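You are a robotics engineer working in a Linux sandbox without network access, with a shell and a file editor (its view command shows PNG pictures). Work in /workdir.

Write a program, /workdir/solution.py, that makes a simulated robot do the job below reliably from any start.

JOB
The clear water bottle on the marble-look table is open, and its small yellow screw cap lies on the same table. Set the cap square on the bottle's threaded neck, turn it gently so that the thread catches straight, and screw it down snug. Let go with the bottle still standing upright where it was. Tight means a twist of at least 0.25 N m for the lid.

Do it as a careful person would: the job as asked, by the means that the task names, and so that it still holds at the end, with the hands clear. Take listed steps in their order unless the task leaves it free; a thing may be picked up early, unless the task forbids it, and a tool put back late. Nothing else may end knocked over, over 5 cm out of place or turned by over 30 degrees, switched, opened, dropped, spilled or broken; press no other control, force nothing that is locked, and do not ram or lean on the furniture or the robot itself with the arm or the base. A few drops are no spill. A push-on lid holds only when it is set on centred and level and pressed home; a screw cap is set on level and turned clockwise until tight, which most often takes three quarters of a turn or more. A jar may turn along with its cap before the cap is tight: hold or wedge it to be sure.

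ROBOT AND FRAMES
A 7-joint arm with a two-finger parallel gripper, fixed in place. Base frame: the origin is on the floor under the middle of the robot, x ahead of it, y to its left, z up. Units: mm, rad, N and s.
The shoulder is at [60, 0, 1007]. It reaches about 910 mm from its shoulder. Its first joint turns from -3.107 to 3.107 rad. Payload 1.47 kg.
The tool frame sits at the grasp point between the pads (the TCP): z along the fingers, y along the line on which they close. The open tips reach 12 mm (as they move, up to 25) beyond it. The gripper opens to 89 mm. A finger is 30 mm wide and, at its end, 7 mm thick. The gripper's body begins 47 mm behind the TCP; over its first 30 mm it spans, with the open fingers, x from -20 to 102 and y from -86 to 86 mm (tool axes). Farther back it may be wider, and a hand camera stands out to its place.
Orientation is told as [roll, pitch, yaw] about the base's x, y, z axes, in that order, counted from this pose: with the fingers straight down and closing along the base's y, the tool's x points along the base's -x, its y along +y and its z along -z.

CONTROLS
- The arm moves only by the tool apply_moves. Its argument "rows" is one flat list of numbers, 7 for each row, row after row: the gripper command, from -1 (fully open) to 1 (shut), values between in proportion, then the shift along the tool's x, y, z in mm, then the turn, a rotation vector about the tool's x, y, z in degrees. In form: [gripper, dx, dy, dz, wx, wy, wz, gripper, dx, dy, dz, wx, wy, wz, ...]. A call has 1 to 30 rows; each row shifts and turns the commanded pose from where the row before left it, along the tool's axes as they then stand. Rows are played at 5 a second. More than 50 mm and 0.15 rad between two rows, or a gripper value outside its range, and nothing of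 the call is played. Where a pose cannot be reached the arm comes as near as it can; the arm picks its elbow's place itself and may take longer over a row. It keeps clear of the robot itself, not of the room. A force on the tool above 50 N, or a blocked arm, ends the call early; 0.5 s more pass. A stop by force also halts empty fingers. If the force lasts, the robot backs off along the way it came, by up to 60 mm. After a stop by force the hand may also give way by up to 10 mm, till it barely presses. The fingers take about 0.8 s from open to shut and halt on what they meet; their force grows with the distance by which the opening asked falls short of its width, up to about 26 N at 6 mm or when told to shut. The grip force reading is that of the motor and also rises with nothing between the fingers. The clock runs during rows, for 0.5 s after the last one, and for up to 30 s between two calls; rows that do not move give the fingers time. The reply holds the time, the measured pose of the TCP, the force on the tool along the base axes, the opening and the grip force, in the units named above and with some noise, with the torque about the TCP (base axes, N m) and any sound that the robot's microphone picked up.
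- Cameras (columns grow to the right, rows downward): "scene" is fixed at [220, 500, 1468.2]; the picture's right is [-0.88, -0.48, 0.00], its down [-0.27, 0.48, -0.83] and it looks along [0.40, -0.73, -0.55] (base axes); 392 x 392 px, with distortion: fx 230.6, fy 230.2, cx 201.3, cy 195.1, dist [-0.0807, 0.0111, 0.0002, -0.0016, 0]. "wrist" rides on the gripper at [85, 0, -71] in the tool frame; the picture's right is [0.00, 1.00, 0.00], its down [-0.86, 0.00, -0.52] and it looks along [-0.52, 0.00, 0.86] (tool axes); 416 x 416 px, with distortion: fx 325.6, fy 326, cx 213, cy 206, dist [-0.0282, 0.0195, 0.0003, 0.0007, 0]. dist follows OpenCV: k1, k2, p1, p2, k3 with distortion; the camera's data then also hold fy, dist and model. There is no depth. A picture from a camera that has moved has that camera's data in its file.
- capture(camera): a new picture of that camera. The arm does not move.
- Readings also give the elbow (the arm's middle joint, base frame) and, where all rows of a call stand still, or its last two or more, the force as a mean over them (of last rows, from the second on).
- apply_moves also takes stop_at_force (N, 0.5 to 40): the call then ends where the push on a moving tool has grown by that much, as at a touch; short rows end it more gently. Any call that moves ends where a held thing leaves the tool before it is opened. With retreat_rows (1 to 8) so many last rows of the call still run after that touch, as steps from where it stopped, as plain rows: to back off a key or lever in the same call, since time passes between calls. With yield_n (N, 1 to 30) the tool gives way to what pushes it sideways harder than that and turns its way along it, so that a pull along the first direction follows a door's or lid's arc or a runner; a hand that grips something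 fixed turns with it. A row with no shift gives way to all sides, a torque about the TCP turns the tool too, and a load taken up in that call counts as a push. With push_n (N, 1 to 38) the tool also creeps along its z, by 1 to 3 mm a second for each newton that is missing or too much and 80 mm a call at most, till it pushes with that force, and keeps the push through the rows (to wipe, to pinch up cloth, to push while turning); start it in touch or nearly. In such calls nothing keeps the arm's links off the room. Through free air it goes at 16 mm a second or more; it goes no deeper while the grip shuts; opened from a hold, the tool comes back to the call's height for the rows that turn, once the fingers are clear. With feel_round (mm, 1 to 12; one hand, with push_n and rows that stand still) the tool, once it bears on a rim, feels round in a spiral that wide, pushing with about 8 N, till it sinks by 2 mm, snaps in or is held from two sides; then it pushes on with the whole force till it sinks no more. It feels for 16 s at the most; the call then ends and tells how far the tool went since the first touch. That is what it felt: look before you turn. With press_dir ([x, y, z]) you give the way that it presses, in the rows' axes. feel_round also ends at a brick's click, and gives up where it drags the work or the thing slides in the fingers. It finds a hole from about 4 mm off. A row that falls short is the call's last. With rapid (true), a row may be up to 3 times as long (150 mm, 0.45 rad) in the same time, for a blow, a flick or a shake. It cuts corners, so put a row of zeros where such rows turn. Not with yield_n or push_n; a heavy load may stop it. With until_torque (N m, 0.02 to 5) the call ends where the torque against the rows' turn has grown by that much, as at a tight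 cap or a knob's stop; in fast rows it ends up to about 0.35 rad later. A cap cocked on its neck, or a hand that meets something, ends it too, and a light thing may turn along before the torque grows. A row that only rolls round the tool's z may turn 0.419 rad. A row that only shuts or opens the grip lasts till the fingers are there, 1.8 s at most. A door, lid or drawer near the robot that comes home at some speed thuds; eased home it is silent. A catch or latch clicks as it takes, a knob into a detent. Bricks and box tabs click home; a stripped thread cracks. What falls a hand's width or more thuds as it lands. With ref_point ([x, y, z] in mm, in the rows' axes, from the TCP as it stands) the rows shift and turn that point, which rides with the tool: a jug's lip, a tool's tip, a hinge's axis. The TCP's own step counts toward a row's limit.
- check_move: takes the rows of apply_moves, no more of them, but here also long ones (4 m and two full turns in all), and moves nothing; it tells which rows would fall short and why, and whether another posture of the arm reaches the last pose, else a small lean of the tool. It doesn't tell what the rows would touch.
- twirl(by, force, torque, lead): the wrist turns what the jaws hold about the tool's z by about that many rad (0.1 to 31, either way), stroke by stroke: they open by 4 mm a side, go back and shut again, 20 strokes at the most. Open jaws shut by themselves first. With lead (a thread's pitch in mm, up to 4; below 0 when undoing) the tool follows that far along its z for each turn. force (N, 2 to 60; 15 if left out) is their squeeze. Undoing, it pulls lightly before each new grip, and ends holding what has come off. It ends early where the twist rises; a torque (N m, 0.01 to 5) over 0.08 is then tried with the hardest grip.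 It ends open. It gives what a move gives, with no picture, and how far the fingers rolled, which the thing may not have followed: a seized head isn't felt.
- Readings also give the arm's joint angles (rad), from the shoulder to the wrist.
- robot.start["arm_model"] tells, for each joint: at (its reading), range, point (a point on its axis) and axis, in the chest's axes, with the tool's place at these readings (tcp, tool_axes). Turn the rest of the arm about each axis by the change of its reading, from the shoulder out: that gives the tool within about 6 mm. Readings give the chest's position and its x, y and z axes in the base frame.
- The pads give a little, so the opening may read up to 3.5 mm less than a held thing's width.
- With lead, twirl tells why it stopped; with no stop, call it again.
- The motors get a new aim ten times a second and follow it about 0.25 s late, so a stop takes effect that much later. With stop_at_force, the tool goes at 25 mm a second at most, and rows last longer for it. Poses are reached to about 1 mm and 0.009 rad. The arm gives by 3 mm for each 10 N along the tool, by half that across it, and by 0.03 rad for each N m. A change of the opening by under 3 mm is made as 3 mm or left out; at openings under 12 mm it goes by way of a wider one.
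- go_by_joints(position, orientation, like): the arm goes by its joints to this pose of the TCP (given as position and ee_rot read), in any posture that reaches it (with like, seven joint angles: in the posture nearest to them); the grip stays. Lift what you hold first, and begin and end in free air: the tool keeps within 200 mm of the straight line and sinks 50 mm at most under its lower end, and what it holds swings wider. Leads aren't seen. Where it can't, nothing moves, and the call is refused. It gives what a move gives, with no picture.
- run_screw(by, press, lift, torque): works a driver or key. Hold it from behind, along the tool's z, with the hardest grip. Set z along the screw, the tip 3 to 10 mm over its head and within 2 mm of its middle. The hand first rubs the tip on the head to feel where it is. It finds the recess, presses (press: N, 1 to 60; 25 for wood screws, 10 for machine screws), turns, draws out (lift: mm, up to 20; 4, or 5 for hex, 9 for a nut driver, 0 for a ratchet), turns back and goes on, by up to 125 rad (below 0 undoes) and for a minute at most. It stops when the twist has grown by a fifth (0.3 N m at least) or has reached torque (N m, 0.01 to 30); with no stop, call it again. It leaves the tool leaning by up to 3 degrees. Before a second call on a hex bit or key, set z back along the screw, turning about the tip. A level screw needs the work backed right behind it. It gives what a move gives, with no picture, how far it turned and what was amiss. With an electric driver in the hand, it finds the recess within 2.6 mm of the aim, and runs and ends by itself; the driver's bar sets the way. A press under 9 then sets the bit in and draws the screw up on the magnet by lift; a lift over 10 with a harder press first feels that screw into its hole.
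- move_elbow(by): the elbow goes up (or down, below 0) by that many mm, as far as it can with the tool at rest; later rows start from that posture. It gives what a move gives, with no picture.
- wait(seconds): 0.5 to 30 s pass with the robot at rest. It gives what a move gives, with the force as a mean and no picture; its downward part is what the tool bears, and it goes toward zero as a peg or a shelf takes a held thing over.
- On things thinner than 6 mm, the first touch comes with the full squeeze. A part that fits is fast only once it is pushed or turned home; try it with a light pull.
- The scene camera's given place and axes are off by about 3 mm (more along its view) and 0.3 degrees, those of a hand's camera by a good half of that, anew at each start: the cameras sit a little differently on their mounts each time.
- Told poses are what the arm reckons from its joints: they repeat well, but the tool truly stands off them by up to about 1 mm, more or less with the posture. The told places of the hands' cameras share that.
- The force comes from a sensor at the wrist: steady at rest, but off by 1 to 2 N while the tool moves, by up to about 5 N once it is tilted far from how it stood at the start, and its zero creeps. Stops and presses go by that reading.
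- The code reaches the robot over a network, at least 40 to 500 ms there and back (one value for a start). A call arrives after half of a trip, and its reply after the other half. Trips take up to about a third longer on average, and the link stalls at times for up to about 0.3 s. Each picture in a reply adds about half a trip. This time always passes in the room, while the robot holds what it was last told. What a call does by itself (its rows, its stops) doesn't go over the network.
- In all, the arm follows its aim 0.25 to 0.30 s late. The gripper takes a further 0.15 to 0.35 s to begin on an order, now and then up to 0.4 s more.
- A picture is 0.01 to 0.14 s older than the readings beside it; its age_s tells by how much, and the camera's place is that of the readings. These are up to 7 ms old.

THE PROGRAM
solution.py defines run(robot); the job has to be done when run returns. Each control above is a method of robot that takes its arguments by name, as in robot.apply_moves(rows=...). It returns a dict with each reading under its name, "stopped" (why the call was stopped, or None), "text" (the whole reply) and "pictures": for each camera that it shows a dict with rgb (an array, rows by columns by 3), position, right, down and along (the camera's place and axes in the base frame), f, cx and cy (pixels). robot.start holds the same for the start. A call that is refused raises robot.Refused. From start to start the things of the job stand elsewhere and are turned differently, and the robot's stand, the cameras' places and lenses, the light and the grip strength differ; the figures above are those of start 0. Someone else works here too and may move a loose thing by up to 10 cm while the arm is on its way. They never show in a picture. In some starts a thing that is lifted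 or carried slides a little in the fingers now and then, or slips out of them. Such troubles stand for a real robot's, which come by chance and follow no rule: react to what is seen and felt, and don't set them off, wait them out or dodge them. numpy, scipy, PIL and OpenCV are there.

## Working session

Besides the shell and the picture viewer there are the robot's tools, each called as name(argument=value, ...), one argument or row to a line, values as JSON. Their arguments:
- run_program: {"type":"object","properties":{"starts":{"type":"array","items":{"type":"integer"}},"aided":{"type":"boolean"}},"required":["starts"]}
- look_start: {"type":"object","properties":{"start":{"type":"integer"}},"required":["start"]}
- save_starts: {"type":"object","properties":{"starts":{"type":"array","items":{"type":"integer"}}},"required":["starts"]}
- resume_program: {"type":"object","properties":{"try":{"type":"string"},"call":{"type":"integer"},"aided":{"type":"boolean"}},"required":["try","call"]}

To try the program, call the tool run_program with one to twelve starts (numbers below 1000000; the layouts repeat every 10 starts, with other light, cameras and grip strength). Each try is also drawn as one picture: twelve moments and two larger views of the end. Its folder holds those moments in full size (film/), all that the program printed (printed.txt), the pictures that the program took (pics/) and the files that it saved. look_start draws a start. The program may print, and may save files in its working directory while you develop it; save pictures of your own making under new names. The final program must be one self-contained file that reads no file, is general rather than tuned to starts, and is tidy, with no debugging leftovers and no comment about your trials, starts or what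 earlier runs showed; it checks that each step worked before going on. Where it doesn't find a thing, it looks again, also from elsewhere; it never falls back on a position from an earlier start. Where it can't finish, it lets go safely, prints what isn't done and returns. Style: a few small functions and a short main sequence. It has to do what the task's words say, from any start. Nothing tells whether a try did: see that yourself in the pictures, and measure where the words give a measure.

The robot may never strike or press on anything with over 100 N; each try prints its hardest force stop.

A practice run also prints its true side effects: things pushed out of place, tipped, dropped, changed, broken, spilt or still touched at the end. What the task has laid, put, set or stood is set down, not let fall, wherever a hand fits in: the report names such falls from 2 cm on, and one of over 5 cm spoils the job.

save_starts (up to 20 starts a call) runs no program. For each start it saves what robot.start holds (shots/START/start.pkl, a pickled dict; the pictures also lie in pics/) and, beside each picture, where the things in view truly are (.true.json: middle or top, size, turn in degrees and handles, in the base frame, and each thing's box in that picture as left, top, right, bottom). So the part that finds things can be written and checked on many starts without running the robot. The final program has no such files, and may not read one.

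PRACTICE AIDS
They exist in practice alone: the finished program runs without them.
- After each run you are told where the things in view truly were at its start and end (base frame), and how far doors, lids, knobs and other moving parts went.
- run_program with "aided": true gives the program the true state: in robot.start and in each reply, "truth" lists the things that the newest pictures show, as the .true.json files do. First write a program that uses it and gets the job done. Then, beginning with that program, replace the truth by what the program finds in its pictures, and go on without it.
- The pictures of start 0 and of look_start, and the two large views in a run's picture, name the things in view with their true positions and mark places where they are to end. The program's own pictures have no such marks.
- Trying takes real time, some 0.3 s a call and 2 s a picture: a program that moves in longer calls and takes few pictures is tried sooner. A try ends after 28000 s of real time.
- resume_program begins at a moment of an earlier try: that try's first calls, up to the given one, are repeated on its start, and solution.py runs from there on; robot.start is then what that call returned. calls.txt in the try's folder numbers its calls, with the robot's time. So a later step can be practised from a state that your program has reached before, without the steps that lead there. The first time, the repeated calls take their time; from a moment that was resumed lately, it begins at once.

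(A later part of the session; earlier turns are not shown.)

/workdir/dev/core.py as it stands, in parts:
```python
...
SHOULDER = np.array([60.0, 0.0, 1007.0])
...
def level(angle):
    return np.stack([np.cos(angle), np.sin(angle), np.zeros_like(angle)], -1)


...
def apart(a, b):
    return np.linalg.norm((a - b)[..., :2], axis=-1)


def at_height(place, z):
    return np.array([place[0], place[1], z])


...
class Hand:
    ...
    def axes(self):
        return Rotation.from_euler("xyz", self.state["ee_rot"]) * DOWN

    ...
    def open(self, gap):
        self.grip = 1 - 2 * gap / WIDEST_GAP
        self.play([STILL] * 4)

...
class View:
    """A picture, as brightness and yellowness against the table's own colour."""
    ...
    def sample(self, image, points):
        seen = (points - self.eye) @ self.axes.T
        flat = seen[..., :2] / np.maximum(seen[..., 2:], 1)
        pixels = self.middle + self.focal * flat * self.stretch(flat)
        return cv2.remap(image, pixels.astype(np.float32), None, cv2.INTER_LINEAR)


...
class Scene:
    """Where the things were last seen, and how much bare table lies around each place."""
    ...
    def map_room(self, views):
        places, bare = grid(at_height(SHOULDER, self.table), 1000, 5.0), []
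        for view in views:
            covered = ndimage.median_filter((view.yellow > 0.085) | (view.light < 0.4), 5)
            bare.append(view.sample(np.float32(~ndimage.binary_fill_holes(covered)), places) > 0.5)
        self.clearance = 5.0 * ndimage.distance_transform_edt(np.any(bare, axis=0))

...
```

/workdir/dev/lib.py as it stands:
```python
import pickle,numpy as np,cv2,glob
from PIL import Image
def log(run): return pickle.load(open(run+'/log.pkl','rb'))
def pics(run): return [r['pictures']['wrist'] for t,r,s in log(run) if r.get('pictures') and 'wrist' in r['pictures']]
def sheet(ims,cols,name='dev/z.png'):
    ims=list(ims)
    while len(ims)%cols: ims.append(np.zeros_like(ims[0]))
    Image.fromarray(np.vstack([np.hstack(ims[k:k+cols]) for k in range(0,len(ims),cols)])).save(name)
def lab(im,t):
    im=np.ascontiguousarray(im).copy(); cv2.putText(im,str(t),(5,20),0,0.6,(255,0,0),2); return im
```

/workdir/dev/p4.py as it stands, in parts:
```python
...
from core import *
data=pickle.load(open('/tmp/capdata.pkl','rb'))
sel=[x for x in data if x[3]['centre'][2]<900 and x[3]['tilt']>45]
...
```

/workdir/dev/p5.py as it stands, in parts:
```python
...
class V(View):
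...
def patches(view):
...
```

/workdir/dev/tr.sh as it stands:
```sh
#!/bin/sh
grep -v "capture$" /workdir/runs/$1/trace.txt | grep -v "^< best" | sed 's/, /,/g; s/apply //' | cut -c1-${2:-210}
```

```bash
cd /workdir/dev; python -c "
import pickle,glob
s=pickle.load(open(sorted(glob.glob('../shots/*/start.pkl'))[0],'rb'))
m=s['arm_model']
print(m if not isinstance(m,dict) else '\n'.join(f'{k}: {v}' for k,v in m.items()))
from lib import *
l=log('../runs/035_start47')
for n in (28,32,59,66,70):
    print(n,l[n][1]['position'],l[n][1]['ee_rot'],l[n][1]['joint angles'],l[n][1]['elbow'])
print([ (t['name'],t['centre'],t.get('size')) for t in l[0][1]['truth']])
"; cat ../runs/035_start47/calls.txt | sed -n 66,90p | cut -c1-200
```

```text
at: [-1.88496, -0.64246, 0.79796, 1.39749, 0.53913, 2.15269, 2.2616]
range: [[-3.05433, 3.05433], [-2.02458, 2.05949], [-3.05433, 3.05433], [-0.05236, 3.15905], [-3.05433, 3.05433], [-1.65806, 3.10669], [-3.05433, 3.05433]]
point: [[60.0, 0.0, 0.0], [60.0, 0.0, 0.0], [114.3, 166.9, 234.6], [140.9, 127.4, 256.6], [330.6, -39.4, 500.5], [330.6, -39.4, 500.5], [379.1, -98.0, 403.5]]
axis: [[0.0, 0.0, 1.0], [0.951, -0.3091, 0.0], [0.1852, 0.5698, 0.8007], [0.8412, 0.3294, -0.4289], [0.5324, -0.6433, 0.5501], [0.7705, 0.6375, -0.0002], [0.0002, -0.0006, -1.0]]
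slides: [False, False, False, False, False, False, False]
tcp: [379.1, -98.1, 253.8]
tool_axes: [[-1.0, -0.0004, -0.0002], [-0.0004, 1.0, -0.0006], [0.0002, -0.0006, -1.0]]
28 [525.9, 456.6, 1214.6] [0.0, 0.749, -2.372] [0.55, 0.101, 0.243, 1.552, -0.045, 0.744, 0.033] [121.9, 53.0, 1292.9]
32 [525.3, 455.5, 1093.5] [0.0, 0.75, -2.363] [0.539, 0.11, 0.241, 1.888, -0.051, 0.396, 0.03] [124.9, 53.2, 1293.0]
59 [602.9, 179.3, 1161.8] [-0.009, 0.011, 2.859] [0.288, 0.483, 0.058, 0.82, -0.026, 1.826, 0.614] [233.9, 55.0, 1242.0]
66 [601.5, 177.7, 902.3] [-0.003, -0.002, 2.859] [0.269, 0.391, 0.054, 1.719, -0.019, 1.031, 0.613] [213.0, 44.8, 1258.0]
70 [601.7, 177.2, 907.4] [0.007, 0.002, 2.859] [0.274, 0.387, 0.052, 1.707, -0.03, 1.049, 0.62] [213.0, 46.2, 1258.0]
[('water bottle', [559.0, 482.0, 986.0], [64.0, 64.0, 213.0]), ('lid', [601.0, 177.0, 886.0], [32.0, 32.0, 13.0])]
66 165.1 s apply_moves
67 166.6 s apply_moves
68 167.0 s capture
69 168.5 s apply_moves
70 170.5 s apply_moves
71 172.6 s apply_moves
72 178.1 s apply_moves
73 179.5 s apply_moves
74 181.8 s apply_moves
75 184.5 s apply_moves
76 186.8 s go_by_joints
77 187.2 s capture
78 189.6 s go_by_joints
79 190.0 s capture
80 191.7 s go_by_joints
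81 192.1 s capture
82 201.0 s apply_moves
83 203.3 s apply_moves
84 210.8 s apply_moves
85 211.2 s capture
86 214.9 s apply_moves
87 215.2 s capture
88 217.5 s apply_moves
89 221.5 s apply_moves
90 223.0 s apply_moves
```

```bash
cd /workdir; dev/tr.sh 035_start47 170 | sed -n 140,200p; ls runs/035_start47
```

```text
  70 4  t 170.5 [601.7,177.2,907.4] [0.007,0.002,2.859] j7 0.62 F [0.0,-0.3,0.2] T [0.03,-0.01,-0.01] w 38.0 0.1 
  71 4  t 172.6 [601.8,177.2,907.5] [0.007,0.002,2.859] j7 0.62 F [-0.1,-0.2,0.4] T [0.02,-0.02,-0.01] w 31.2 28.1 
        truth [('water',[443.0,369.0,986.0],-87.0,0),('lid',[601.0,177.0,887.0],-45.0,0)]
< take_cap  = None
> measure_neck (.,.)
  72 23  t 178.1 [601.2,175.9,1162.0] [-0.008,0.011,2.859] j7 0.609 F [-0.4,-0.4,0.2] T [0.04,-0.06,0.0] w 31.2 28.1 
        truth [('water',[443.0,369.0,986.0],-87.0,0),('lid',[601.0,176.0,1141.0],-45.0,1)]
  73 14  t 179.5 [568.9,215.3,1162.0] [-0.012,0.014,2.972] j7 0.586 F [-0.2,-0.1,0.0] T [0.02,-0.03,0.0] w 0.0 22.5 heard: thud stopped in row 3: the held thing left the 
        truth [('water',[443.0,369.0,986.0],-87.0,0),('lid',[575.0,219.0,887.0],101.0,180)]
! measure_neck Trouble('the hand was stopped on its way')
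! cap_bottle Trouble('the hand was stopped on its way')
> cap_bottle (.,.)
  74 7  t 181.8 [568.6,215.1,1299.7] [-0.201,0.302,2.942] j7 0.583 F [-0.8,-0.9,-0.8] T [0.14,-0.14,0.03] w 0.0 22.0 
        truth [('water',[443.0,369.0,986.0],-87.0,0),('lid',[575.0,219.0,886.0],101.0,180)]
  75 4  t 184.5 [568.6,215.1,1299.6] [-0.201,0.302,2.942] j7 0.583 F [-0.7,-1.0,-0.8] T [0.14,-0.14,0.03] w 88.8 0.1 
  76 go_by 0  t 186.8 [197.7,353.6,1399.6] [-0.003,0.874,-1.941] j7 -0.019 F [-0.7,-0.1,-2.9] T [0.3,-0.19,-0.08] w 88.8 0.0 
        truth [('water',[443.0,369.0,986.0],-87.0,0)]
  78 go_by 0  t 189.6 [324.0,273.0,1399.4] [0.004,0.869,-2.341] j7 -0.009 F [-1.1,-1.1,-2.6] T [0.32,-0.32,0.0] w 88.8 0.1 
  80 go_by 0  t 191.7 [409.6,148.1,1400.5] [0.0,0.869,-2.737] j7 -0.012 F [-1.6,-1.4,-2.4] T [0.25,-0.41,0.08] w 88.8 0.1 
< find_cap (.,1083.6) = None
< find_cap (.,880.3) = None
< find_ring (.,[249.46,492.08,1078.3],360) = [441.46,372.08,1078.3]
< find_cap (.,1083.6) = None
< find_cap (.,880.3) = [577.95,222.28,880.3]
< find_ring (.,[425.86,377.83,1078.3],360) = [441.86,371.83,1078.3]
< find_cap (.,1083.6) = None
< find_cap (.,880.3) = [577.2,221.76,880.3]
< find_ring (.,[542.88,206.17,1078.3],360) = None
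> take_cap (.,.)
  82 28  t 201.0 [578.4,221.4,1162.9] [-0.003,0.0,1.843] j7 1.742 F [-0.2,-0.3,0.2] T [0.02,-0.03,0.0] w 88.8 0.1 
        truth [('water',[443.0,369.0,986.0],-87.0,0),('lid',[575.0,219.0,886.0],101.0,180)]
  83 4  t 203.3 [578.4,221.5,1162.8] [-0.003,0.0,1.843] j7 1.742 F [-0.2,-0.2,0.2] T [0.02,-0.03,0.0] w 54.8 0.0 
  84 10 {'stop_at_force': 6} t 210.8 [577.6,221.6,999.8] [-0.003,0.0,1.843] j7 1.738 F [-0.1,-0.3,0.5] T [0.04,-0.02,0.0] w 54.8 0.0 
< find_cap (.,880.3) = [574.58,222.23,880.3]
  86 13 {'stop_at_force': 5} t 214.9 [575.0,222.1,940.0] [0.003,0.005,1.852] j7 1.74 F [-0.2,-0.4,0.3] T [0.05,-0.02,-0.01] w 54.8 0.0 
< find_cap (.,880.3) = [574.79,221.51,880.3]
  88 6 {'stop_at_force': 5} t 217.5 [574.6,222.1,916.4] [0.004,-0.007,1.85] j7 1.733 F [-0.3,-0.4,0.2] T [0.05,-0.05,0.0] w 54.8 0.0 
  89 29 {'stop_at_force': 3} t 221.5 [574.3,221.8,902.0] [-0.002,0.0,1.85] j7 1.742 F [0.0,-0.4,0.8] T [0.06,-0.01,0.0] w 54.8 0.0 stopped in row 15: the force on the too
  90 3  t 223.0 [574.3,221.8,906.7] [-0.002,0.0,1.85] j7 1.742 F [-0.4,-0.4,0.0] T [0.05,-0.05,-0.01] w 54.8 0.2 
< find_edge (.,[574.79,221.51,880.0],14.5,12,5.0) = [574.29,221.11,880.0]
  92 2  t 224.8 [574.3,221.8,906.6] [-0.002,0.0,1.85] j7 1.742 F [-0.4,-0.3,-0.2] T [0.03,-0.05,-0.01] w 54.8 0.0 
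  93 4  t 226.9 [574.3,221.8,906.6] [-0.002,0.0,1.85] j7 1.742 F [-0.3,-0.3,-0.1] T [0.04,-0.05,-0.01] w 38.0 0.2 
  94 4  t 229.2 [574.3,221.8,906.7] [-0.002,0.0,1.85] j7 1.742 F [-0.3,-0.4,0.0] T [0.04,-0.04,-0.01] w 31.2 28.4 
        truth [('water',[443.0,369.0,986.0],-87.0,0),('lid',[575.0,219.0,887.0],101.0,180)]
< take_cap  = None
> measure_neck (.,.)
  95 23  t 234.7 [574.8,222.0,1161.7] [0.005,0.004,1.85] j7 1.731 F [-0.3,-0.1,-0.1] T [0.0,-0.04,0.0] w 31.2 28.2 
        truth [('water',[443.0,369.0,986.0],-87.0,0),('lid',[575.0,219.0,1142.0],101.0,180)]
  96 16  t 238.9 [442.0,372.6,1163.1] [0.0,0.002,-2.815] j7 0.525 F [-0.4,-0.5,-0.1] T [0.07,-0.06,0.0] w 31.2 27.7 
        truth [('water',[443.0,369.0,986.0],-87.0,0),('lid',[444.0,373.0,1143.0],-166.0,180)]
< find_ring (.,[441.66,371.96,1078.0],40) = [443.66,369.96,1078.0]
< find_edge (.,[443.66,369.96,1078.0],14.8,5,0.6) = [442.96,370.26,1078.0]
  98 30  t 246.4 [443.7,369.0,1162.9] [0.005,-0.002,0.33] j7 -2.529 F [-0.3,-0.4,-0.2] T [0.05,-0.05,-0.01] w 30.8 28.4 
        truth [('water',[443.0,369.0,986.0],-87.0,0),('lid',[442.0,368.0,1143.0],18.0,180)]
< find_ring (.,[442.96,370.26,1078.0],40) = [440.96,370.26,1078.0]
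< find_edge (.,[440.96,370.26,1078.0],14.8,5,0.6) = [441.46,370.26,1078.0]
< measure_neck  = [-0.75,0.0,0.0]
> set_cap_on (.,.,[-0.75,0.0,0.0])
  100 8 {'stop_at_force': 5} t 249.4 [446.5,371.6,1129.7] [-0.004,-0.007,0.328] j7 -2.534 F [-0.3,-0.4,0.1] T [0.05,-0.05,0.0] w 30.8 27.6 
        truth [('water',[443.0,369.0,986.0],-87.0,0),('lid',[445.0,371.0,1110.0],18.0,180)]
  101 6 {'push_n': 4} t 251.5 [446.7,371.6,1119.8] [-0.004,-0.005,0.328] j7 -2.536 F [-0.3,-0.4,0.0] T [0.05,-0.04,0.0] w 30.8 28.3 
calls.txt
film
film.png
log.pkl
pics
printed.txt
solution.py
trace.txt
```

View /workdir/runs/035_start47/film.png

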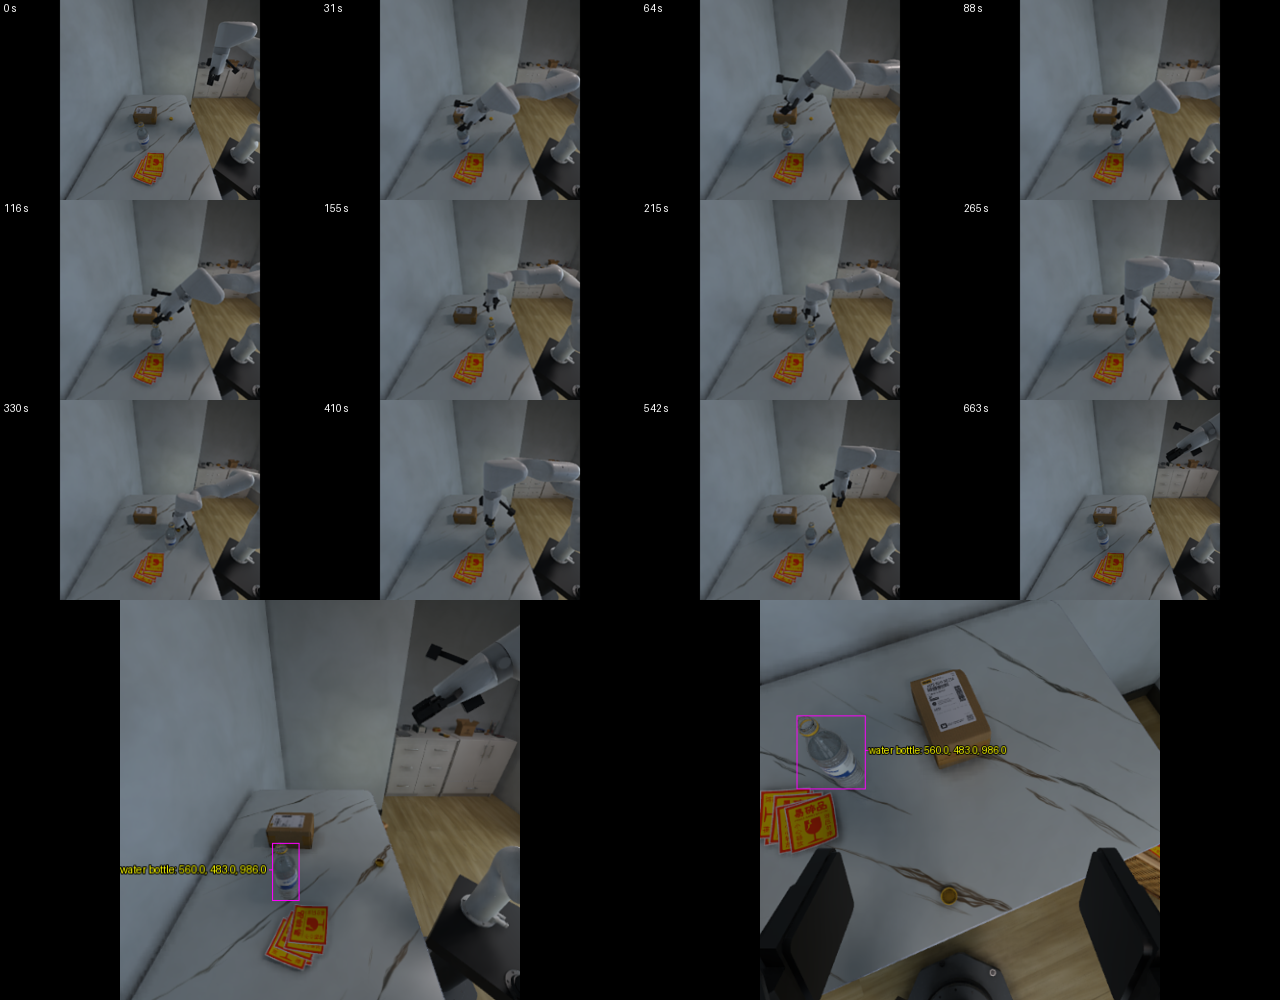

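```bash
cd /workdir/dev; cat > p6.py <<'EOF'
from lib import *
from p5 import *
data=pickle.load(open('/tmp/capdata.pkl','rb'))
print(len(data))
ways=level(np.linspace(0,2*np.pi,24,endpoint=False))
from collections import defaultdict
S=defaultdict(list); ims=defaultdict(list)
radii=np.arange(0,18,1.0)
for run,n,p,lid,pos,w,seen in data:
    if lid['centre'][2]>900 or 20<w<35 or pos[2]>1100: continue
    v=V(p); c=np.array(lid['centre'])
    for ray,dist,rnd,sol,y,g,way in patches(v):
        L=(886.5-v.eye[2])/ray[2]; at=v.eye+L*ray
        if apart(at,c)<10 and 0.85<dist/L<1.3:
            kind=(int(round(lid['tilt']/90)*90), int(round((pos[2]-880)/30)*30))
            top=at_height(at,893)
            prof=v.sample(v.light,top+radii[:,None,None]*ways)
            S[kind].append((run,n,prof,rnd))
            q=(c-v.eye)@v.axes.T; u=(v.middle+v.focal*q[:2]/q[2]).astype(int); h=int(v.focal[0]*25/q[2])
            crop=cv2.resize(np.pad(p['rgb'],((100,100),(100,100),(0,0)))[u[1]+100-h:u[1]+100+h,u[0]+100-h:u[0]+100+h],(130,130),interpolation=cv2.INTER_CUBIC)
            ims[kind].append(lab(crop,'%s %d'%(run[-2:],kind[1])))
np.set_printoptions(precision=2,suppress=True,linewidth=220)
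for k in sorted(S):
    print(k,len(S[k]))
    for run,n,prof,rnd in S[k][::max(1,len(S[k])//5)]:
        m=np.median(prof,1); print('   ',run,n,round(rnd,2),m/m[:4].mean())
out=[]
for k in [(180,120),(180,60),(180,30),(0,120),(0,60),(0,30)]:
    a=ims[k][::max(1,len(ims[k])//9)][:9]
    out+=a+[np.zeros((130,130,3),np.uint8)]*(9-len(a))
sheet(out,9,'z.png')
EOF
python p6.py
```

```text
812
(0, 30) 57
    019_start1 31 0.96 [1.   1.   1.   1.   0.98 0.98 0.96 0.94 0.93 0.91 0.9  0.87 0.84 0.77 0.81 0.87 1.29 1.35]
    028_start2 17 0.95 [0.99 1.02 1.01 0.99 0.97 0.97 0.95 0.92 0.93 0.86 0.82 0.8  0.81 0.86 0.96 1.03 1.09 1.05]
    029_start22 17 0.96 [1.05 1.   0.97 0.98 0.97 0.99 0.98 0.98 0.96 0.95 0.99 0.98 0.92 0.9  0.92 1.02 1.25 1.25]
    033_start29 17 0.95 [1.02 1.01 0.99 0.99 0.97 0.98 1.   1.02 1.   0.99 0.95 0.97 0.96 1.   1.1  1.76 1.93 1.93]
    033_start4 41 0.95 [1.02 1.   0.99 0.99 1.   1.   1.   1.01 1.01 1.01 1.   1.   1.04 1.15 1.24 1.51 2.07 2.08]
    035_start50 18 0.97 [0.99 1.   1.   1.01 1.01 1.02 1.01 1.01 1.   0.99 0.98 0.98 0.96 0.91 0.85 0.85 1.15 1.34]
(0, 60) 58
    019_start1 27 0.96 [1.   1.   1.   1.   1.01 1.   1.01 1.02 1.03 1.03 1.04 1.03 0.97 1.   1.   1.12 1.32 1.34]
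    028_start2 13 0.94 [1.02 1.   0.99 0.99 0.99 0.99 1.   1.   1.01 1.03 1.06 1.05 1.01 1.07 1.25 1.31 1.4  1.43]
    029_start21 40 0.97 [1.01 1.01 1.   0.99 0.99 1.   1.01 1.   1.   1.   1.04 1.02 0.97 0.98 1.06 1.08 1.32 1.32]
    033_start25 49 0.96 [0.99 1.   1.   1.01 1.02 1.04 1.03 1.03 1.04 1.04 1.05 1.05 1.08 1.17 1.32 1.44 1.57 1.62]
    033_start4 14 0.96 [1.   1.   0.99 1.   1.   1.   0.99 0.99 0.99 1.   0.98 0.94 0.94 0.99 1.03 1.14 1.32 1.29]
    035_start49 14 0.96 [1.01 1.01 0.99 0.99 0.99 0.98 0.98 0.98 0.99 0.99 0.99 0.95 0.91 0.95 1.03 1.12 1.27 1.29]
(0, 120) 58
    019_start1 25 0.98 [1.   1.   1.   1.   1.   0.99 1.   1.   1.   1.   1.   0.99 0.99 1.   1.02 1.07 1.11 1.11]
    028_start2 11 0.98 [1.01 1.   1.   1.   1.   0.99 0.99 0.99 0.99 1.   1.01 1.   1.01 1.01 1.01 1.02 1.03 1.05]
    029_start21 38 0.97 [1.01 1.   0.99 1.   1.   1.   0.99 0.99 1.   0.99 0.99 0.97 0.98 1.01 1.02 1.07 1.13 1.1 ]
    033_start25 47 0.97 [1.   1.   1.   1.   1.   1.   1.   1.   1.   0.99 0.99 0.98 0.99 1.01 1.01 1.03 1.07 1.08]
    033_start4 12 0.98 [1.   1.   1.   0.99 1.   1.   1.   1.   1.   1.   1.   0.99 0.99 1.01 1.05 1.13 1.17 1.12]
    035_start49 12 0.96 [1.   1.   1.   1.   1.   1.   1.   1.   1.   1.   0.99 0.99 1.   1.   1.03 1.12 1.17 1.16]
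(90, 120) 6
    035_start45 47 0.72 [1.   0.97 1.   1.02 1.   0.97 0.94 0.93 0.92 0.91 0.89 0.84 0.8  0.82 0.86 0.91 0.93 0.98]
    035_start45 69 0.48 [1.12 1.02 0.92 0.93 0.91 0.87 0.83 0.81 0.82 0.82 0.81 0.79 0.82 0.85 0.84 0.81 0.86 0.89]
    035_start45 81 0.46 [0.96 0.97 1.03 1.03 1.01 0.94 0.92 0.91 0.89 0.88 0.89 0.85 0.86 0.85 0.84 0.87 0.89 0.92]
    035_start45 93 0.49 [1.13 1.03 0.91 0.92 0.9  0.85 0.81 0.79 0.81 0.8  0.78 0.78 0.81 0.84 0.83 0.8  0.85 0.88]
    035_start45 105 0.49 [1.11 1.03 0.92 0.94 0.89 0.85 0.81 0.8  0.81 0.8  0.79 0.78 0.81 0.84 0.84 0.82 0.84 0.87]
    035_start45 117 0.48 [1.12 1.03 0.92 0.93 0.9  0.84 0.81 0.8  0.82 0.81 0.8  0.79 0.82 0.85 0.84 0.81 0.85 0.88]
(180, 30) 3
    033_start31 95 0.96 [1.14 1.05 0.93 0.87 0.75 0.91 0.92 1.02 1.03 1.07 1.1  1.17 1.3  1.65 2.71 3.17 3.42 3.39]
    035_start47 91 0.93 [1.04 1.02 0.95 1.   0.99 1.11 1.29 1.57 1.78 1.72 1.87 1.94 2.13 2.48 3.06 4.03 4.39 4.35]
    035_start47 162 0.95 [0.98 1.08 1.03 0.91 1.02 1.08 1.28 1.33 1.41 1.47 1.47 1.59 1.87 2.32 3.17 3.76 4.78 5.33]
(180, 60) 3
    033_start31 91 0.97 [1.06 1.03 0.97 0.93 0.88 0.84 0.77 0.78 0.9  1.02 1.13 1.21 1.45 1.79 2.82 3.25 3.43 3.45]
    035_start47 87 0.95 [0.97 1.05 1.02 0.96 0.93 0.92 0.89 0.97 1.25 1.41 1.49 1.54 1.59 1.58 2.4  3.04 3.38 3.44]
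    035_start47 158 0.97 [1.06 0.96 0.96 1.02 1.   0.92 0.92 0.81 1.01 1.25 1.37 1.29 1.59 2.04 3.04 3.48 4.02 4.22]
(180, 120) 6
    033_start31 77 0.99 [1.02 1.01 1.   0.97 0.93 0.89 0.81 0.66 0.53 0.54 0.59 0.68 0.76 1.11 1.62 2.2  1.99 2.09]
    033_start31 89 0.98 [1.01 1.01 1.   0.98 0.94 0.89 0.82 0.7  0.66 0.6  0.67 0.78 0.88 1.33 1.99 2.3  2.31 2.29]
    035_start47 85 0.96 [0.99 0.99 1.02 1.01 0.98 0.98 0.98 0.83 0.83 0.86 0.89 0.86 0.96 0.96 1.53 1.83 2.   1.97]
    035_start47 156 0.97 [1.02 0.98 0.99 1.01 0.95 0.92 0.83 0.76 0.71 0.75 0.8  0.87 0.98 1.   1.63 1.88 2.   1.99]
    035_start47 228 0.5 [0.92 0.92 1.01 1.15 1.39 1.74 2.28 3.32 4.21 5.1  5.34 5.56 6.06 6.14 6.32 6.38 6.28 6.32]
    035_start47 240 0.52 [0.91 0.85 1.04 1.2  1.27 1.57 2.04 3.19 4.02 4.63 5.   5.07 5.49 5.53 5.72 5.89 5.82 5.92]
```

View /workdir/dev/z.png

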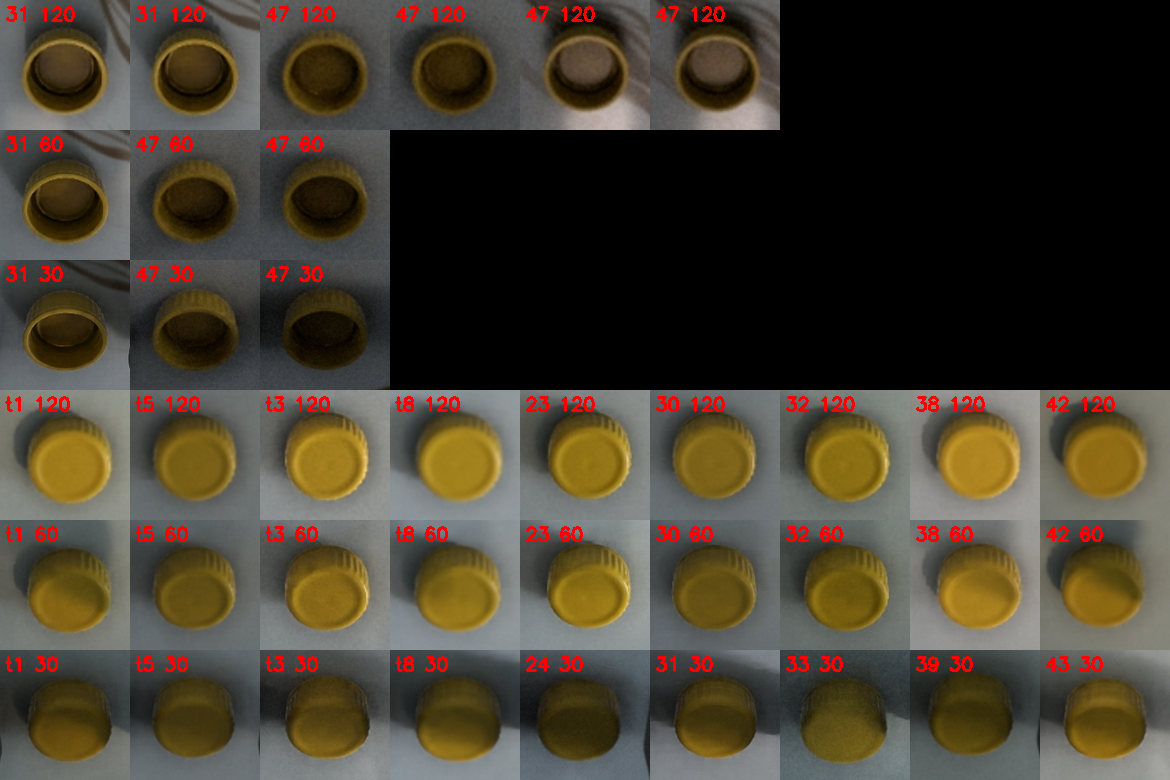

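```bash
cd /workdir; for r in runs/0{28,29,33,35}_*; do n=$(grep -c "held thing left\|heard: thud\|what was carried slipped" $r/trace.txt); if [ $n -gt 0 ]; then echo "== $r"; grep -n "held thing left\|heard: thud\|^! carry\|^< take_cap\|^< carry\|^< tighten" $r/trace.txt | cut -c1-130; fi; done; cat runs/035_start47/printed.txt
```

```text
== runs/028_start0
118:  63 apply 4 {'push_n': 1} t 123.4 [468.9, 227.3, 1122.3] [0.002, -0.007, -2.632] j7 -0.003 F [-0.2, -0.6, 0.5] T [0.05, -0.02
120:< tighten  = None
== runs/028_start1
40:< carry  = None
157:< tighten  = None
160:  83 apply 10  t 180.8 [502.5, 300.3, 1156.4] [-0.002, 0.058, -2.546] j7 0.044 F [-0.1, -0.5, 0.4] T [0.05, -0.02, 0.0] w 21.6
191:< carry  = None
== runs/028_start2
120:  63 apply 4 {'push_n': 1} t 147.0 [400.6, 224.2, 1121.8] [0.0, -0.005, -2.559] j7 -0.047 F [-0.5, 0.1, 0.7] T [0.01, -0.04, 0
122:< tighten  = None
== runs/028_start3
128:< tighten  = None
131:  70 apply 10  t 133.8 [542.5, 267.1, 1162.0] [-0.017, 0.074, -2.936] j7 0.337 F [0.0, 0.4, -0.4] T [-0.04, 0.0, 0.0] w 21.2 0
== runs/028_start4
37:  21 apply 14  t 43.8 [639.1, 283.0, 982.6] [-0.044, 0.056, 2.892] j7 0.737 F [-0.3, -0.2, -0.3] T [0.03, -0.05, 0.01] w 0.0 21
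168:< tighten  = None
171:  91 apply 10  t 188.6 [483.0, 367.6, 1155.7] [-0.019, 0.066, -2.726] j7 0.354 F [-0.3, 0.1, -0.2] T [-0.02, -0.04, 0.0] w 20.
== runs/028_start5
40:< carry  = None
145:  76 apply 4 {'push_n': 1} t 163.4 [447.0, 368.1, 1120.7] [-0.002, -0.01, -2.388] j7 0.068 F [0.0, 0.9, 0.7] T [-0.07, -0.07, 
147:< tighten  = None
180:< carry  = None
== runs/028_start6
121:< tighten  = None
124:  65 apply 10  t 146.4 [338.8, 410.1, 1161.3] [0.002, 0.043, -2.159] j7 0.023 F [0.0, 0.0, -0.2] T [0.01, -0.01, 0.0] w 21.1 0
== runs/028_start7
40:< carry  = None
169:  88 apply 4 {'push_n': 1} t 202.4 [449.6, 360.2, 1121.9] [0.0, -0.009, -2.398] j7 0.061 F [-0.1, 0.3, 0.7] T [-0.05, -0.05, -
171:< tighten  = None
204:< carry  = None
== runs/028_start8
40:< carry  = None
154:  82 apply 4 {'push_n': 1} t 186.8 [476.3, 333.0, 1121.8] [0.004, -0.007, -2.464] j7 0.052 F [0.0, -0.7, 0.4] T [0.06, -0.06, 
155:< tighten  = None
188:< carry  = None
== runs/028_start9
118:< tighten  = None
121:  63 apply 10  t 124.6 [336.9, 219.9, 1161.1] [-0.002, -0.007, -2.469] j7 -0.07 F [0.4, 0.2, -0.5] T [-0.01, 0.05, -0.01] w 19
== runs/029_start20
120:  63 apply 4 {'push_n': 1} t 121.7 [469.9, 229.0, 1122.7] [0.004, -0.009, -2.628] j7 -0.003 F [0.2, 0.7, 0.8] T [-0.05, -0.05,
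122:< tighten  = None
== runs/029_start21
40:< carry  = None
179:< tighten  = None
182:  95 apply 10  t 220.2 [506.9, 296.4, 1156.1] [-0.017, 0.053, -2.857] j7 0.339 F [-0.1, 0.0, -0.6] T [0.0, -0.02, 0.0] w 21.7 
213:< carry  = None
== runs/029_start22
121:  63 apply 4 {'push_n': 1} t 119.6 [401.8, 222.6, 1122.3] [0.002, -0.012, -2.567] j7 -0.04 F [0.7, 0.4, 1.0] T [0.0, 0.02, -0.
122:< tighten  = None
== runs/029_start23
121:  64 apply 4 {'push_n': 1} t 146.4 [540.9, 267.7, 1122.3] [-0.002, -0.007, -2.628] j7 0.044 F [-0.4, 0.4, 0.5] T [-0.05, 0.02,
122:< tighten  = None
== runs/029_start24
139:< tighten  = None
142:  76 apply 10  t 151.9 [480.0, 368.7, 1163.2] [-0.018, 0.08, -2.717] j7 0.354 F [0.2, -0.1, 0.5] T [0.02, 0.04, 0.0] w 20.8 0.
== runs/029_start25
31:  16 apply 24 {'stop_at_force': 8} t 32.0 [488.2, 409.3, 1102.6] [0.0, 0.751, -2.377] j7 -0.042 F [-0.9, -2.0, -1.5] T [0.29, -
38:! carry Trouble('the hand was stopped on its way')
79:< carry  = None
195:  100 apply 4 {'push_n': 1} t 203.8 [444.8, 363.2, 1121.3] [-0.002, -0.009, -2.379] j7 0.051 F [-0.5, -0.3, 0.5] T [0.06, -0.0
197:< tighten  = None
229:< carry  = None
== runs/029_start26
138:< tighten  = None
141:  71 apply 10  t 133.5 [340.4, 409.0, 1161.5] [-0.001, 0.04, -2.169] j7 0.031 F [0.0, 0.0, -0.3] T [0.02, 0.0, 0.0] w 21.3 0.0
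== runs/029_start27
40:< carry  = None
144:< tighten  = None
147:  77 apply 10  t 161.1 [447.4, 361.2, 1163.4] [-0.003, 0.068, -2.391] j7 0.051 F [0.3, 0.3, 0.4] T [-0.04, 0.07, 0.0] w 19.6 0
179:< carry  = None
== runs/029_start28
39:< carry  = None
148:  79 apply 4 {'push_n': 1} t 164.0 [478.4, 335.3, 1121.6] [0.003, -0.005, -2.763] j7 0.347 F [0.7, -0.2, 0.9] T [0.01, 0.03, -
149:< tighten  = None
183:< carry  = None
== runs/029_start30
130:  71 apply 4 {'push_n': 1} t 145.1 [467.9, 228.2, 1122.2] [0.007, -0.005, 3.049] j7 0.602 F [0.8, -0.1, 1.6] T [-0.02, 0.05, 0
132:< tighten  = None
== runs/029_start31
31:  16 apply 25 {'stop_at_force': 8} t 33.1 [587.9, 347.3, 1101.7] [0.003, 0.752, -2.557] j7 0.014 F [0.3, 0.1, 0.1] T [-0.04, 0.
38:! carry Trouble('the hand was stopped on its way')
79:< carry  = None
197:< tighten  = None
200:  102 apply 10  t 204.6 [507.2, 293.6, 1161.1] [0.0, 0.07, -2.567] j7 0.047 F [0.1, -0.2, -0.5] T [0.03, -0.01, 0.0] w 21.1 0.
231:< carry  = None
== runs/033_start25
46:< carry  = None
66:< take_cap  = None
68:  34 apply 23  t 77.8 [672.2, 248.1, 957.0] [-0.035, 0.045, 2.826] j7 0.726 F [0.6, 0.0, 0.4] T [0.0, 0.09, 0.0] w 0.0 19.8 sto
111:< take_cap  = None
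197:  100 apply 4 {'push_n': 1} t 214.3 [441.5, 363.4, 1121.3] [-0.005, -0.005, -2.229] j7 -0.096 F [-0.7, -0.3, 1.0] T [0.08, -0.
199:< tighten  = None
242:< carry  = None
== runs/033_start29
41:< take_cap  = None
128:  64 apply 4 {'push_n': 1} t 147.0 [334.9, 220.1, 1122.1] [-0.002, -0.007, -2.323] j7 -0.213 F [0.1, -0.2, 0.0] T [0.01, 0.0, 
130:< tighten  = None
== runs/033_start31
46:< carry  = None
66:< take_cap  = None
99:  45 apply 4  t 106.5 [507.0, 282.9, 1111.1] [0.0, 0.0, 0.126] j7 -2.632 F [0.3, -0.1, 0.0] T [0.02, 0.05, -0.01] w 44.1 0.1 he
154:< carry  = None
202:< take_cap  = None
862:  405 apply 30  t 719.7 [462.3, 279.7, 1162.8] [0.002, -0.004, -2.633] j7 0.124 F [0.1, 0.1, -0.3] T [0.0, 0.0, 0.0] w 0.0 18.
908:! carry Trouble('what was carried slipped or met something')
955:< carry  = None
== runs/033_start32
42:< take_cap  = None
144:  72 apply 4 {'push_n': 1} t 134.4 [399.6, 223.4, 1121.9] [-0.003, -0.002, -2.412] j7 -0.195 F [0.1, 0.3, 0.3] T [-0.04, 0.02,
146:< tighten  = None
== runs/033_start33
42:< take_cap  = None
125:< tighten  = None
128:  65 apply 9  t 150.8 [541.8, 268.4, 1165.8] [0.019, 0.085, -2.484] j7 -0.099 F [0.1, 0.1, 0.5] T [-0.01, 0.01, 0.0] w 21.2 0.
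== runs/033_start34
42:< take_cap  = None
164:  84 apply 4 {'push_n': 1} t 156.8 [478.8, 367.9, 1122.1] [-0.003, -0.009, -2.274] j7 -0.075 F [-1.3, 0.7, 1.2] T [-0.12, -0.1
166:< tighten  = None
== runs/033_start35
46:< carry  = None
66:< take_cap  = None
152:  78 apply 4 {'push_n': 1} t 170.2 [448.0, 361.9, 1121.7] [-0.003, -0.008, -2.239] j7 -0.093 F [-0.5, -0.7, 0.9] T [0.14, 0.0,
154:< tighten  = None
197:< carry  = None
== runs/033_start36
41:< take_cap  = None
140:  72 apply 4 {'push_n': 1} t 147.5 [340.0, 411.8, 1122.4] [-0.004, 0.0, -2.021] j7 -0.112 F [-0.5, 0.2, 0.3] T [-0.01, -0.01, 
141:< tighten  = None
== runs/033_start37
46:< carry  = None
66:< take_cap  = None
173:< tighten  = None
176:  91 apply 9  t 227.7 [450.9, 362.6, 1166.8] [-0.012, 0.075, -2.491] j7 0.143 F [-0.1, 0.2, 0.1] T [-0.03, 0.0, -0.02] w 21.1 
216:< carry  = None
== runs/033_start38
46:< carry  = None
66:< take_cap  = None
150:  76 apply 4 {'push_n': 5} t 155.8 [474.2, 334.2, 1122.1] [0.0, -0.013, -2.316] j7 -0.091 F [-0.4, 0.1, 1.1] T [0.05, -0.02, 0
154:< tighten  = None
228:< carry  = None
== runs/033_start39
42:< take_cap  = None
126:  65 apply 4 {'push_n': 1} t 127.3 [335.3, 220.2, 1122.5] [-0.004, -0.007, -2.312] j7 -0.225 F [0.3, 0.0, 0.9] T [0.04, -0.05,
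127:< tighten  = None
== runs/033_start4
42:< take_cap  = None
44:  22 apply 23  t 47.1 [638.9, 282.9, 1106.2] [-0.119, 0.15, 2.887] j7 0.73 F [-0.3, -0.4, -0.3] T [0.06, -0.05, 0.01] w 0.0 21.
87:< take_cap  = None
182:  94 apply 4 {'push_n': 1} t 199.1 [482.1, 366.2, 1120.8] [-0.003, -0.005, -2.278] j7 -0.073 F [-0.1, 0.3, 0.4] T [-0.01, 0.0,
184:< tighten  = None
== runs/035_start40
42:< take_cap  = None
133:  70 apply 4 {'push_n': 1} t 138.2 [468.7, 229.4, 1122.5] [0.0, -0.003, -2.484] j7 -0.148 F [0.2, 0.4, 0.1] T [-0.02, 0.01, 0.
135:< tighten  = None
== runs/035_start41
46:< carry  = None
66:< take_cap  = None
172:< tighten  = None
175:  90 apply 9  t 203.1 [513.2, 279.7, 1161.5] [-0.021, 0.059, -2.936] j7 0.38 F [-0.1, -0.5, 0.1] T [0.08, -0.01, 0.0] w 21.2 0
215:< carry  = None
== runs/035_start42
67:< take_cap  = None
166:  83 apply 4 {'push_n': 1} t 160.4 [401.6, 223.3, 1122.7] [-0.002, -0.008, -2.66] j7 0.101 F [-0.5, -0.1, 0.3] T [0.03, -0.01,
168:< tighten  = None
== runs/035_start43
42:< take_cap  = None
154:  87 apply 8 {'push_n': 38} t 169.3 [541.7, 271.6, 1074.3] [0.005, 0.012, 2.721] j7 0.967 F [0.7, 1.1, 12.3] T [0.29, -0.1, 0.
212:  115 apply 4 {'push_n': 5} t 217.2 [540.3, 267.2, 1121.8] [-0.011, 0.012, -0.181] j7 -2.349 F [-0.1, -0.1, 0.9] T [0.02, -0.0
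214:< tighten  = None
== runs/035_start44
42:< take_cap  = None
133:< tighten  = None
136:  70 apply 9  t 139.9 [481.4, 368.0, 1165.6] [0.014, 0.086, -2.276] j7 -0.084 F [-0.1, 0.5, -0.5] T [-0.06, -0.03, 0.0] w 20.6
== runs/035_start45
46:< carry  = None
66:< take_cap  = None
68:  34 apply 23  t 82.1 [670.9, 248.0, 1164.5] [-0.197, 0.225, 2.806] j7 0.714 F [0.0, 0.2, -0.2] T [-0.02, -0.02, -0.01] w 0.0 1
299:< carry  = None
== runs/035_start46
41:< take_cap  = None
147:< tighten  = None
150:  79 apply 9  t 174.7 [339.5, 411.0, 1165.8] [-0.005, 0.052, -2.265] j7 0.127 F [0.0, 0.2, 0.0] T [-0.03, 0.0, 0.0] w 21.3 0.0
== runs/035_start47
44:! carry Trouble('what was carried slipped or met something')
90:! carry Trouble('what was carried slipped or met something')
138:< carry  = None
158:< take_cap  = None
162:  73 apply 14  t 179.5 [568.9, 215.3, 1162.0] [-0.012, 0.014, 2.972] j7 0.586 F [-0.2, -0.1, 0.0] T [0.02, -0.03, 0.0] w 0.0 2
205:< take_cap  = None
355:< take_cap  = None
568:! carry Trouble('what was carried slipped or met something')
612:< carry  = None
== runs/035_start48
46:< carry  = None
66:< take_cap  = None
166:  90 apply 4 {'push_n': 1} t 187.3 [461.9, 339.1, 1121.8] [0.003, -0.009, -2.789] j7 0.393 F [0.2, 0.0, 0.6] T [0.02, 0.02, 0.
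168:< tighten  = None
210:< carry  = None
== runs/035_start49
42:< take_cap  = None
137:  70 apply 4 {'push_n': 1} t 143.4 [334.1, 221.8, 1122.1] [-0.004, -0.01, -2.315] j7 -0.218 F [-0.7, 0.6, 0.7] T [-0.09, -0.06
139:< tighten  = None
== runs/035_start50
42:< take_cap  = None
139:  71 apply 4 {'push_n': 1} t 165.5 [470.0, 230.7, 1121.0] [0.002, -0.009, -2.477] j7 -0.15 F [0.1, 0.3, 0.4] T [-0.05, 0.04, 0
141:< tighten  = None
== runs/035_start51
47:< carry  = None
67:< take_cap  = None
177:  91 apply 4 {'push_n': 1} t 192.8 [512.6, 286.1, 1121.5] [0.002, -0.006, -2.679] j7 0.145 F [-0.2, 0.0, 0.9] T [0.03, -0.02, 
178:< tighten  = None
220:< carry  = None
Trouble: what was carried slipped or met something
Trouble: what was carried slipped or met something
Trouble: the hand was stopped on its way
Trouble: the cap does not go over the neck
Trouble: the cap does not go over the neck
Trouble: the cap is no longer where it was
Trouble: the cap is no longer where it was
Trouble: what was carried slipped or met something
Not done: the cap is not seen to be screwed down tight.
```

```bash
cd /workdir/dev; cat > p7.py <<'EOF'
from lib import *
from core import *
ims=[]
for s in range(40,50):
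    l=log('../runs/035_start%d'%s)
    views=[]
    for n,(tag,r,st) in enumerate(l):
        if tag=='capture': views.append(View(r['pictures']['wrist']))
        elif tag=='apply_moves' and views: break
    sc=Scene(); sc.table=880.; sc.map_room(views)
    c=sc.clearance[190:400,140:380]
    im=cv2.applyColorMap(np.uint8(np.clip(c,0,200)*1.27),cv2.COLORMAP_VIRIDIS)[...,::-1].copy()
    im[c==0]=0
    im=cv2.resize(im,None,fx=1.25,fy=1.25,interpolation=cv2.INTER_NEAREST)
    P=lambda p:(int(((p[1]+1000)/5-140)*1.25),int(((p[0]-60+1000)/5-190)*1.25))
    for t in l[0][1]['truth']: cv2.circle(im,P(t['centre']),8 if t['name']!='lid' else 4,(255,0,0),1)
    for r in (500,690): cv2.circle(im,P(SHOULDER),int(r/4),(255,255,255),1)
    cv2.circle(im,P(SHOULDER),3,(255,255,255),-1)
    ims.append(lab(im[::-1,::-1],'%d n%d'%(s,len(views))))
sheet(ims,4,'z.png')
EOF
python p7.py
```

```text
(no output)
```

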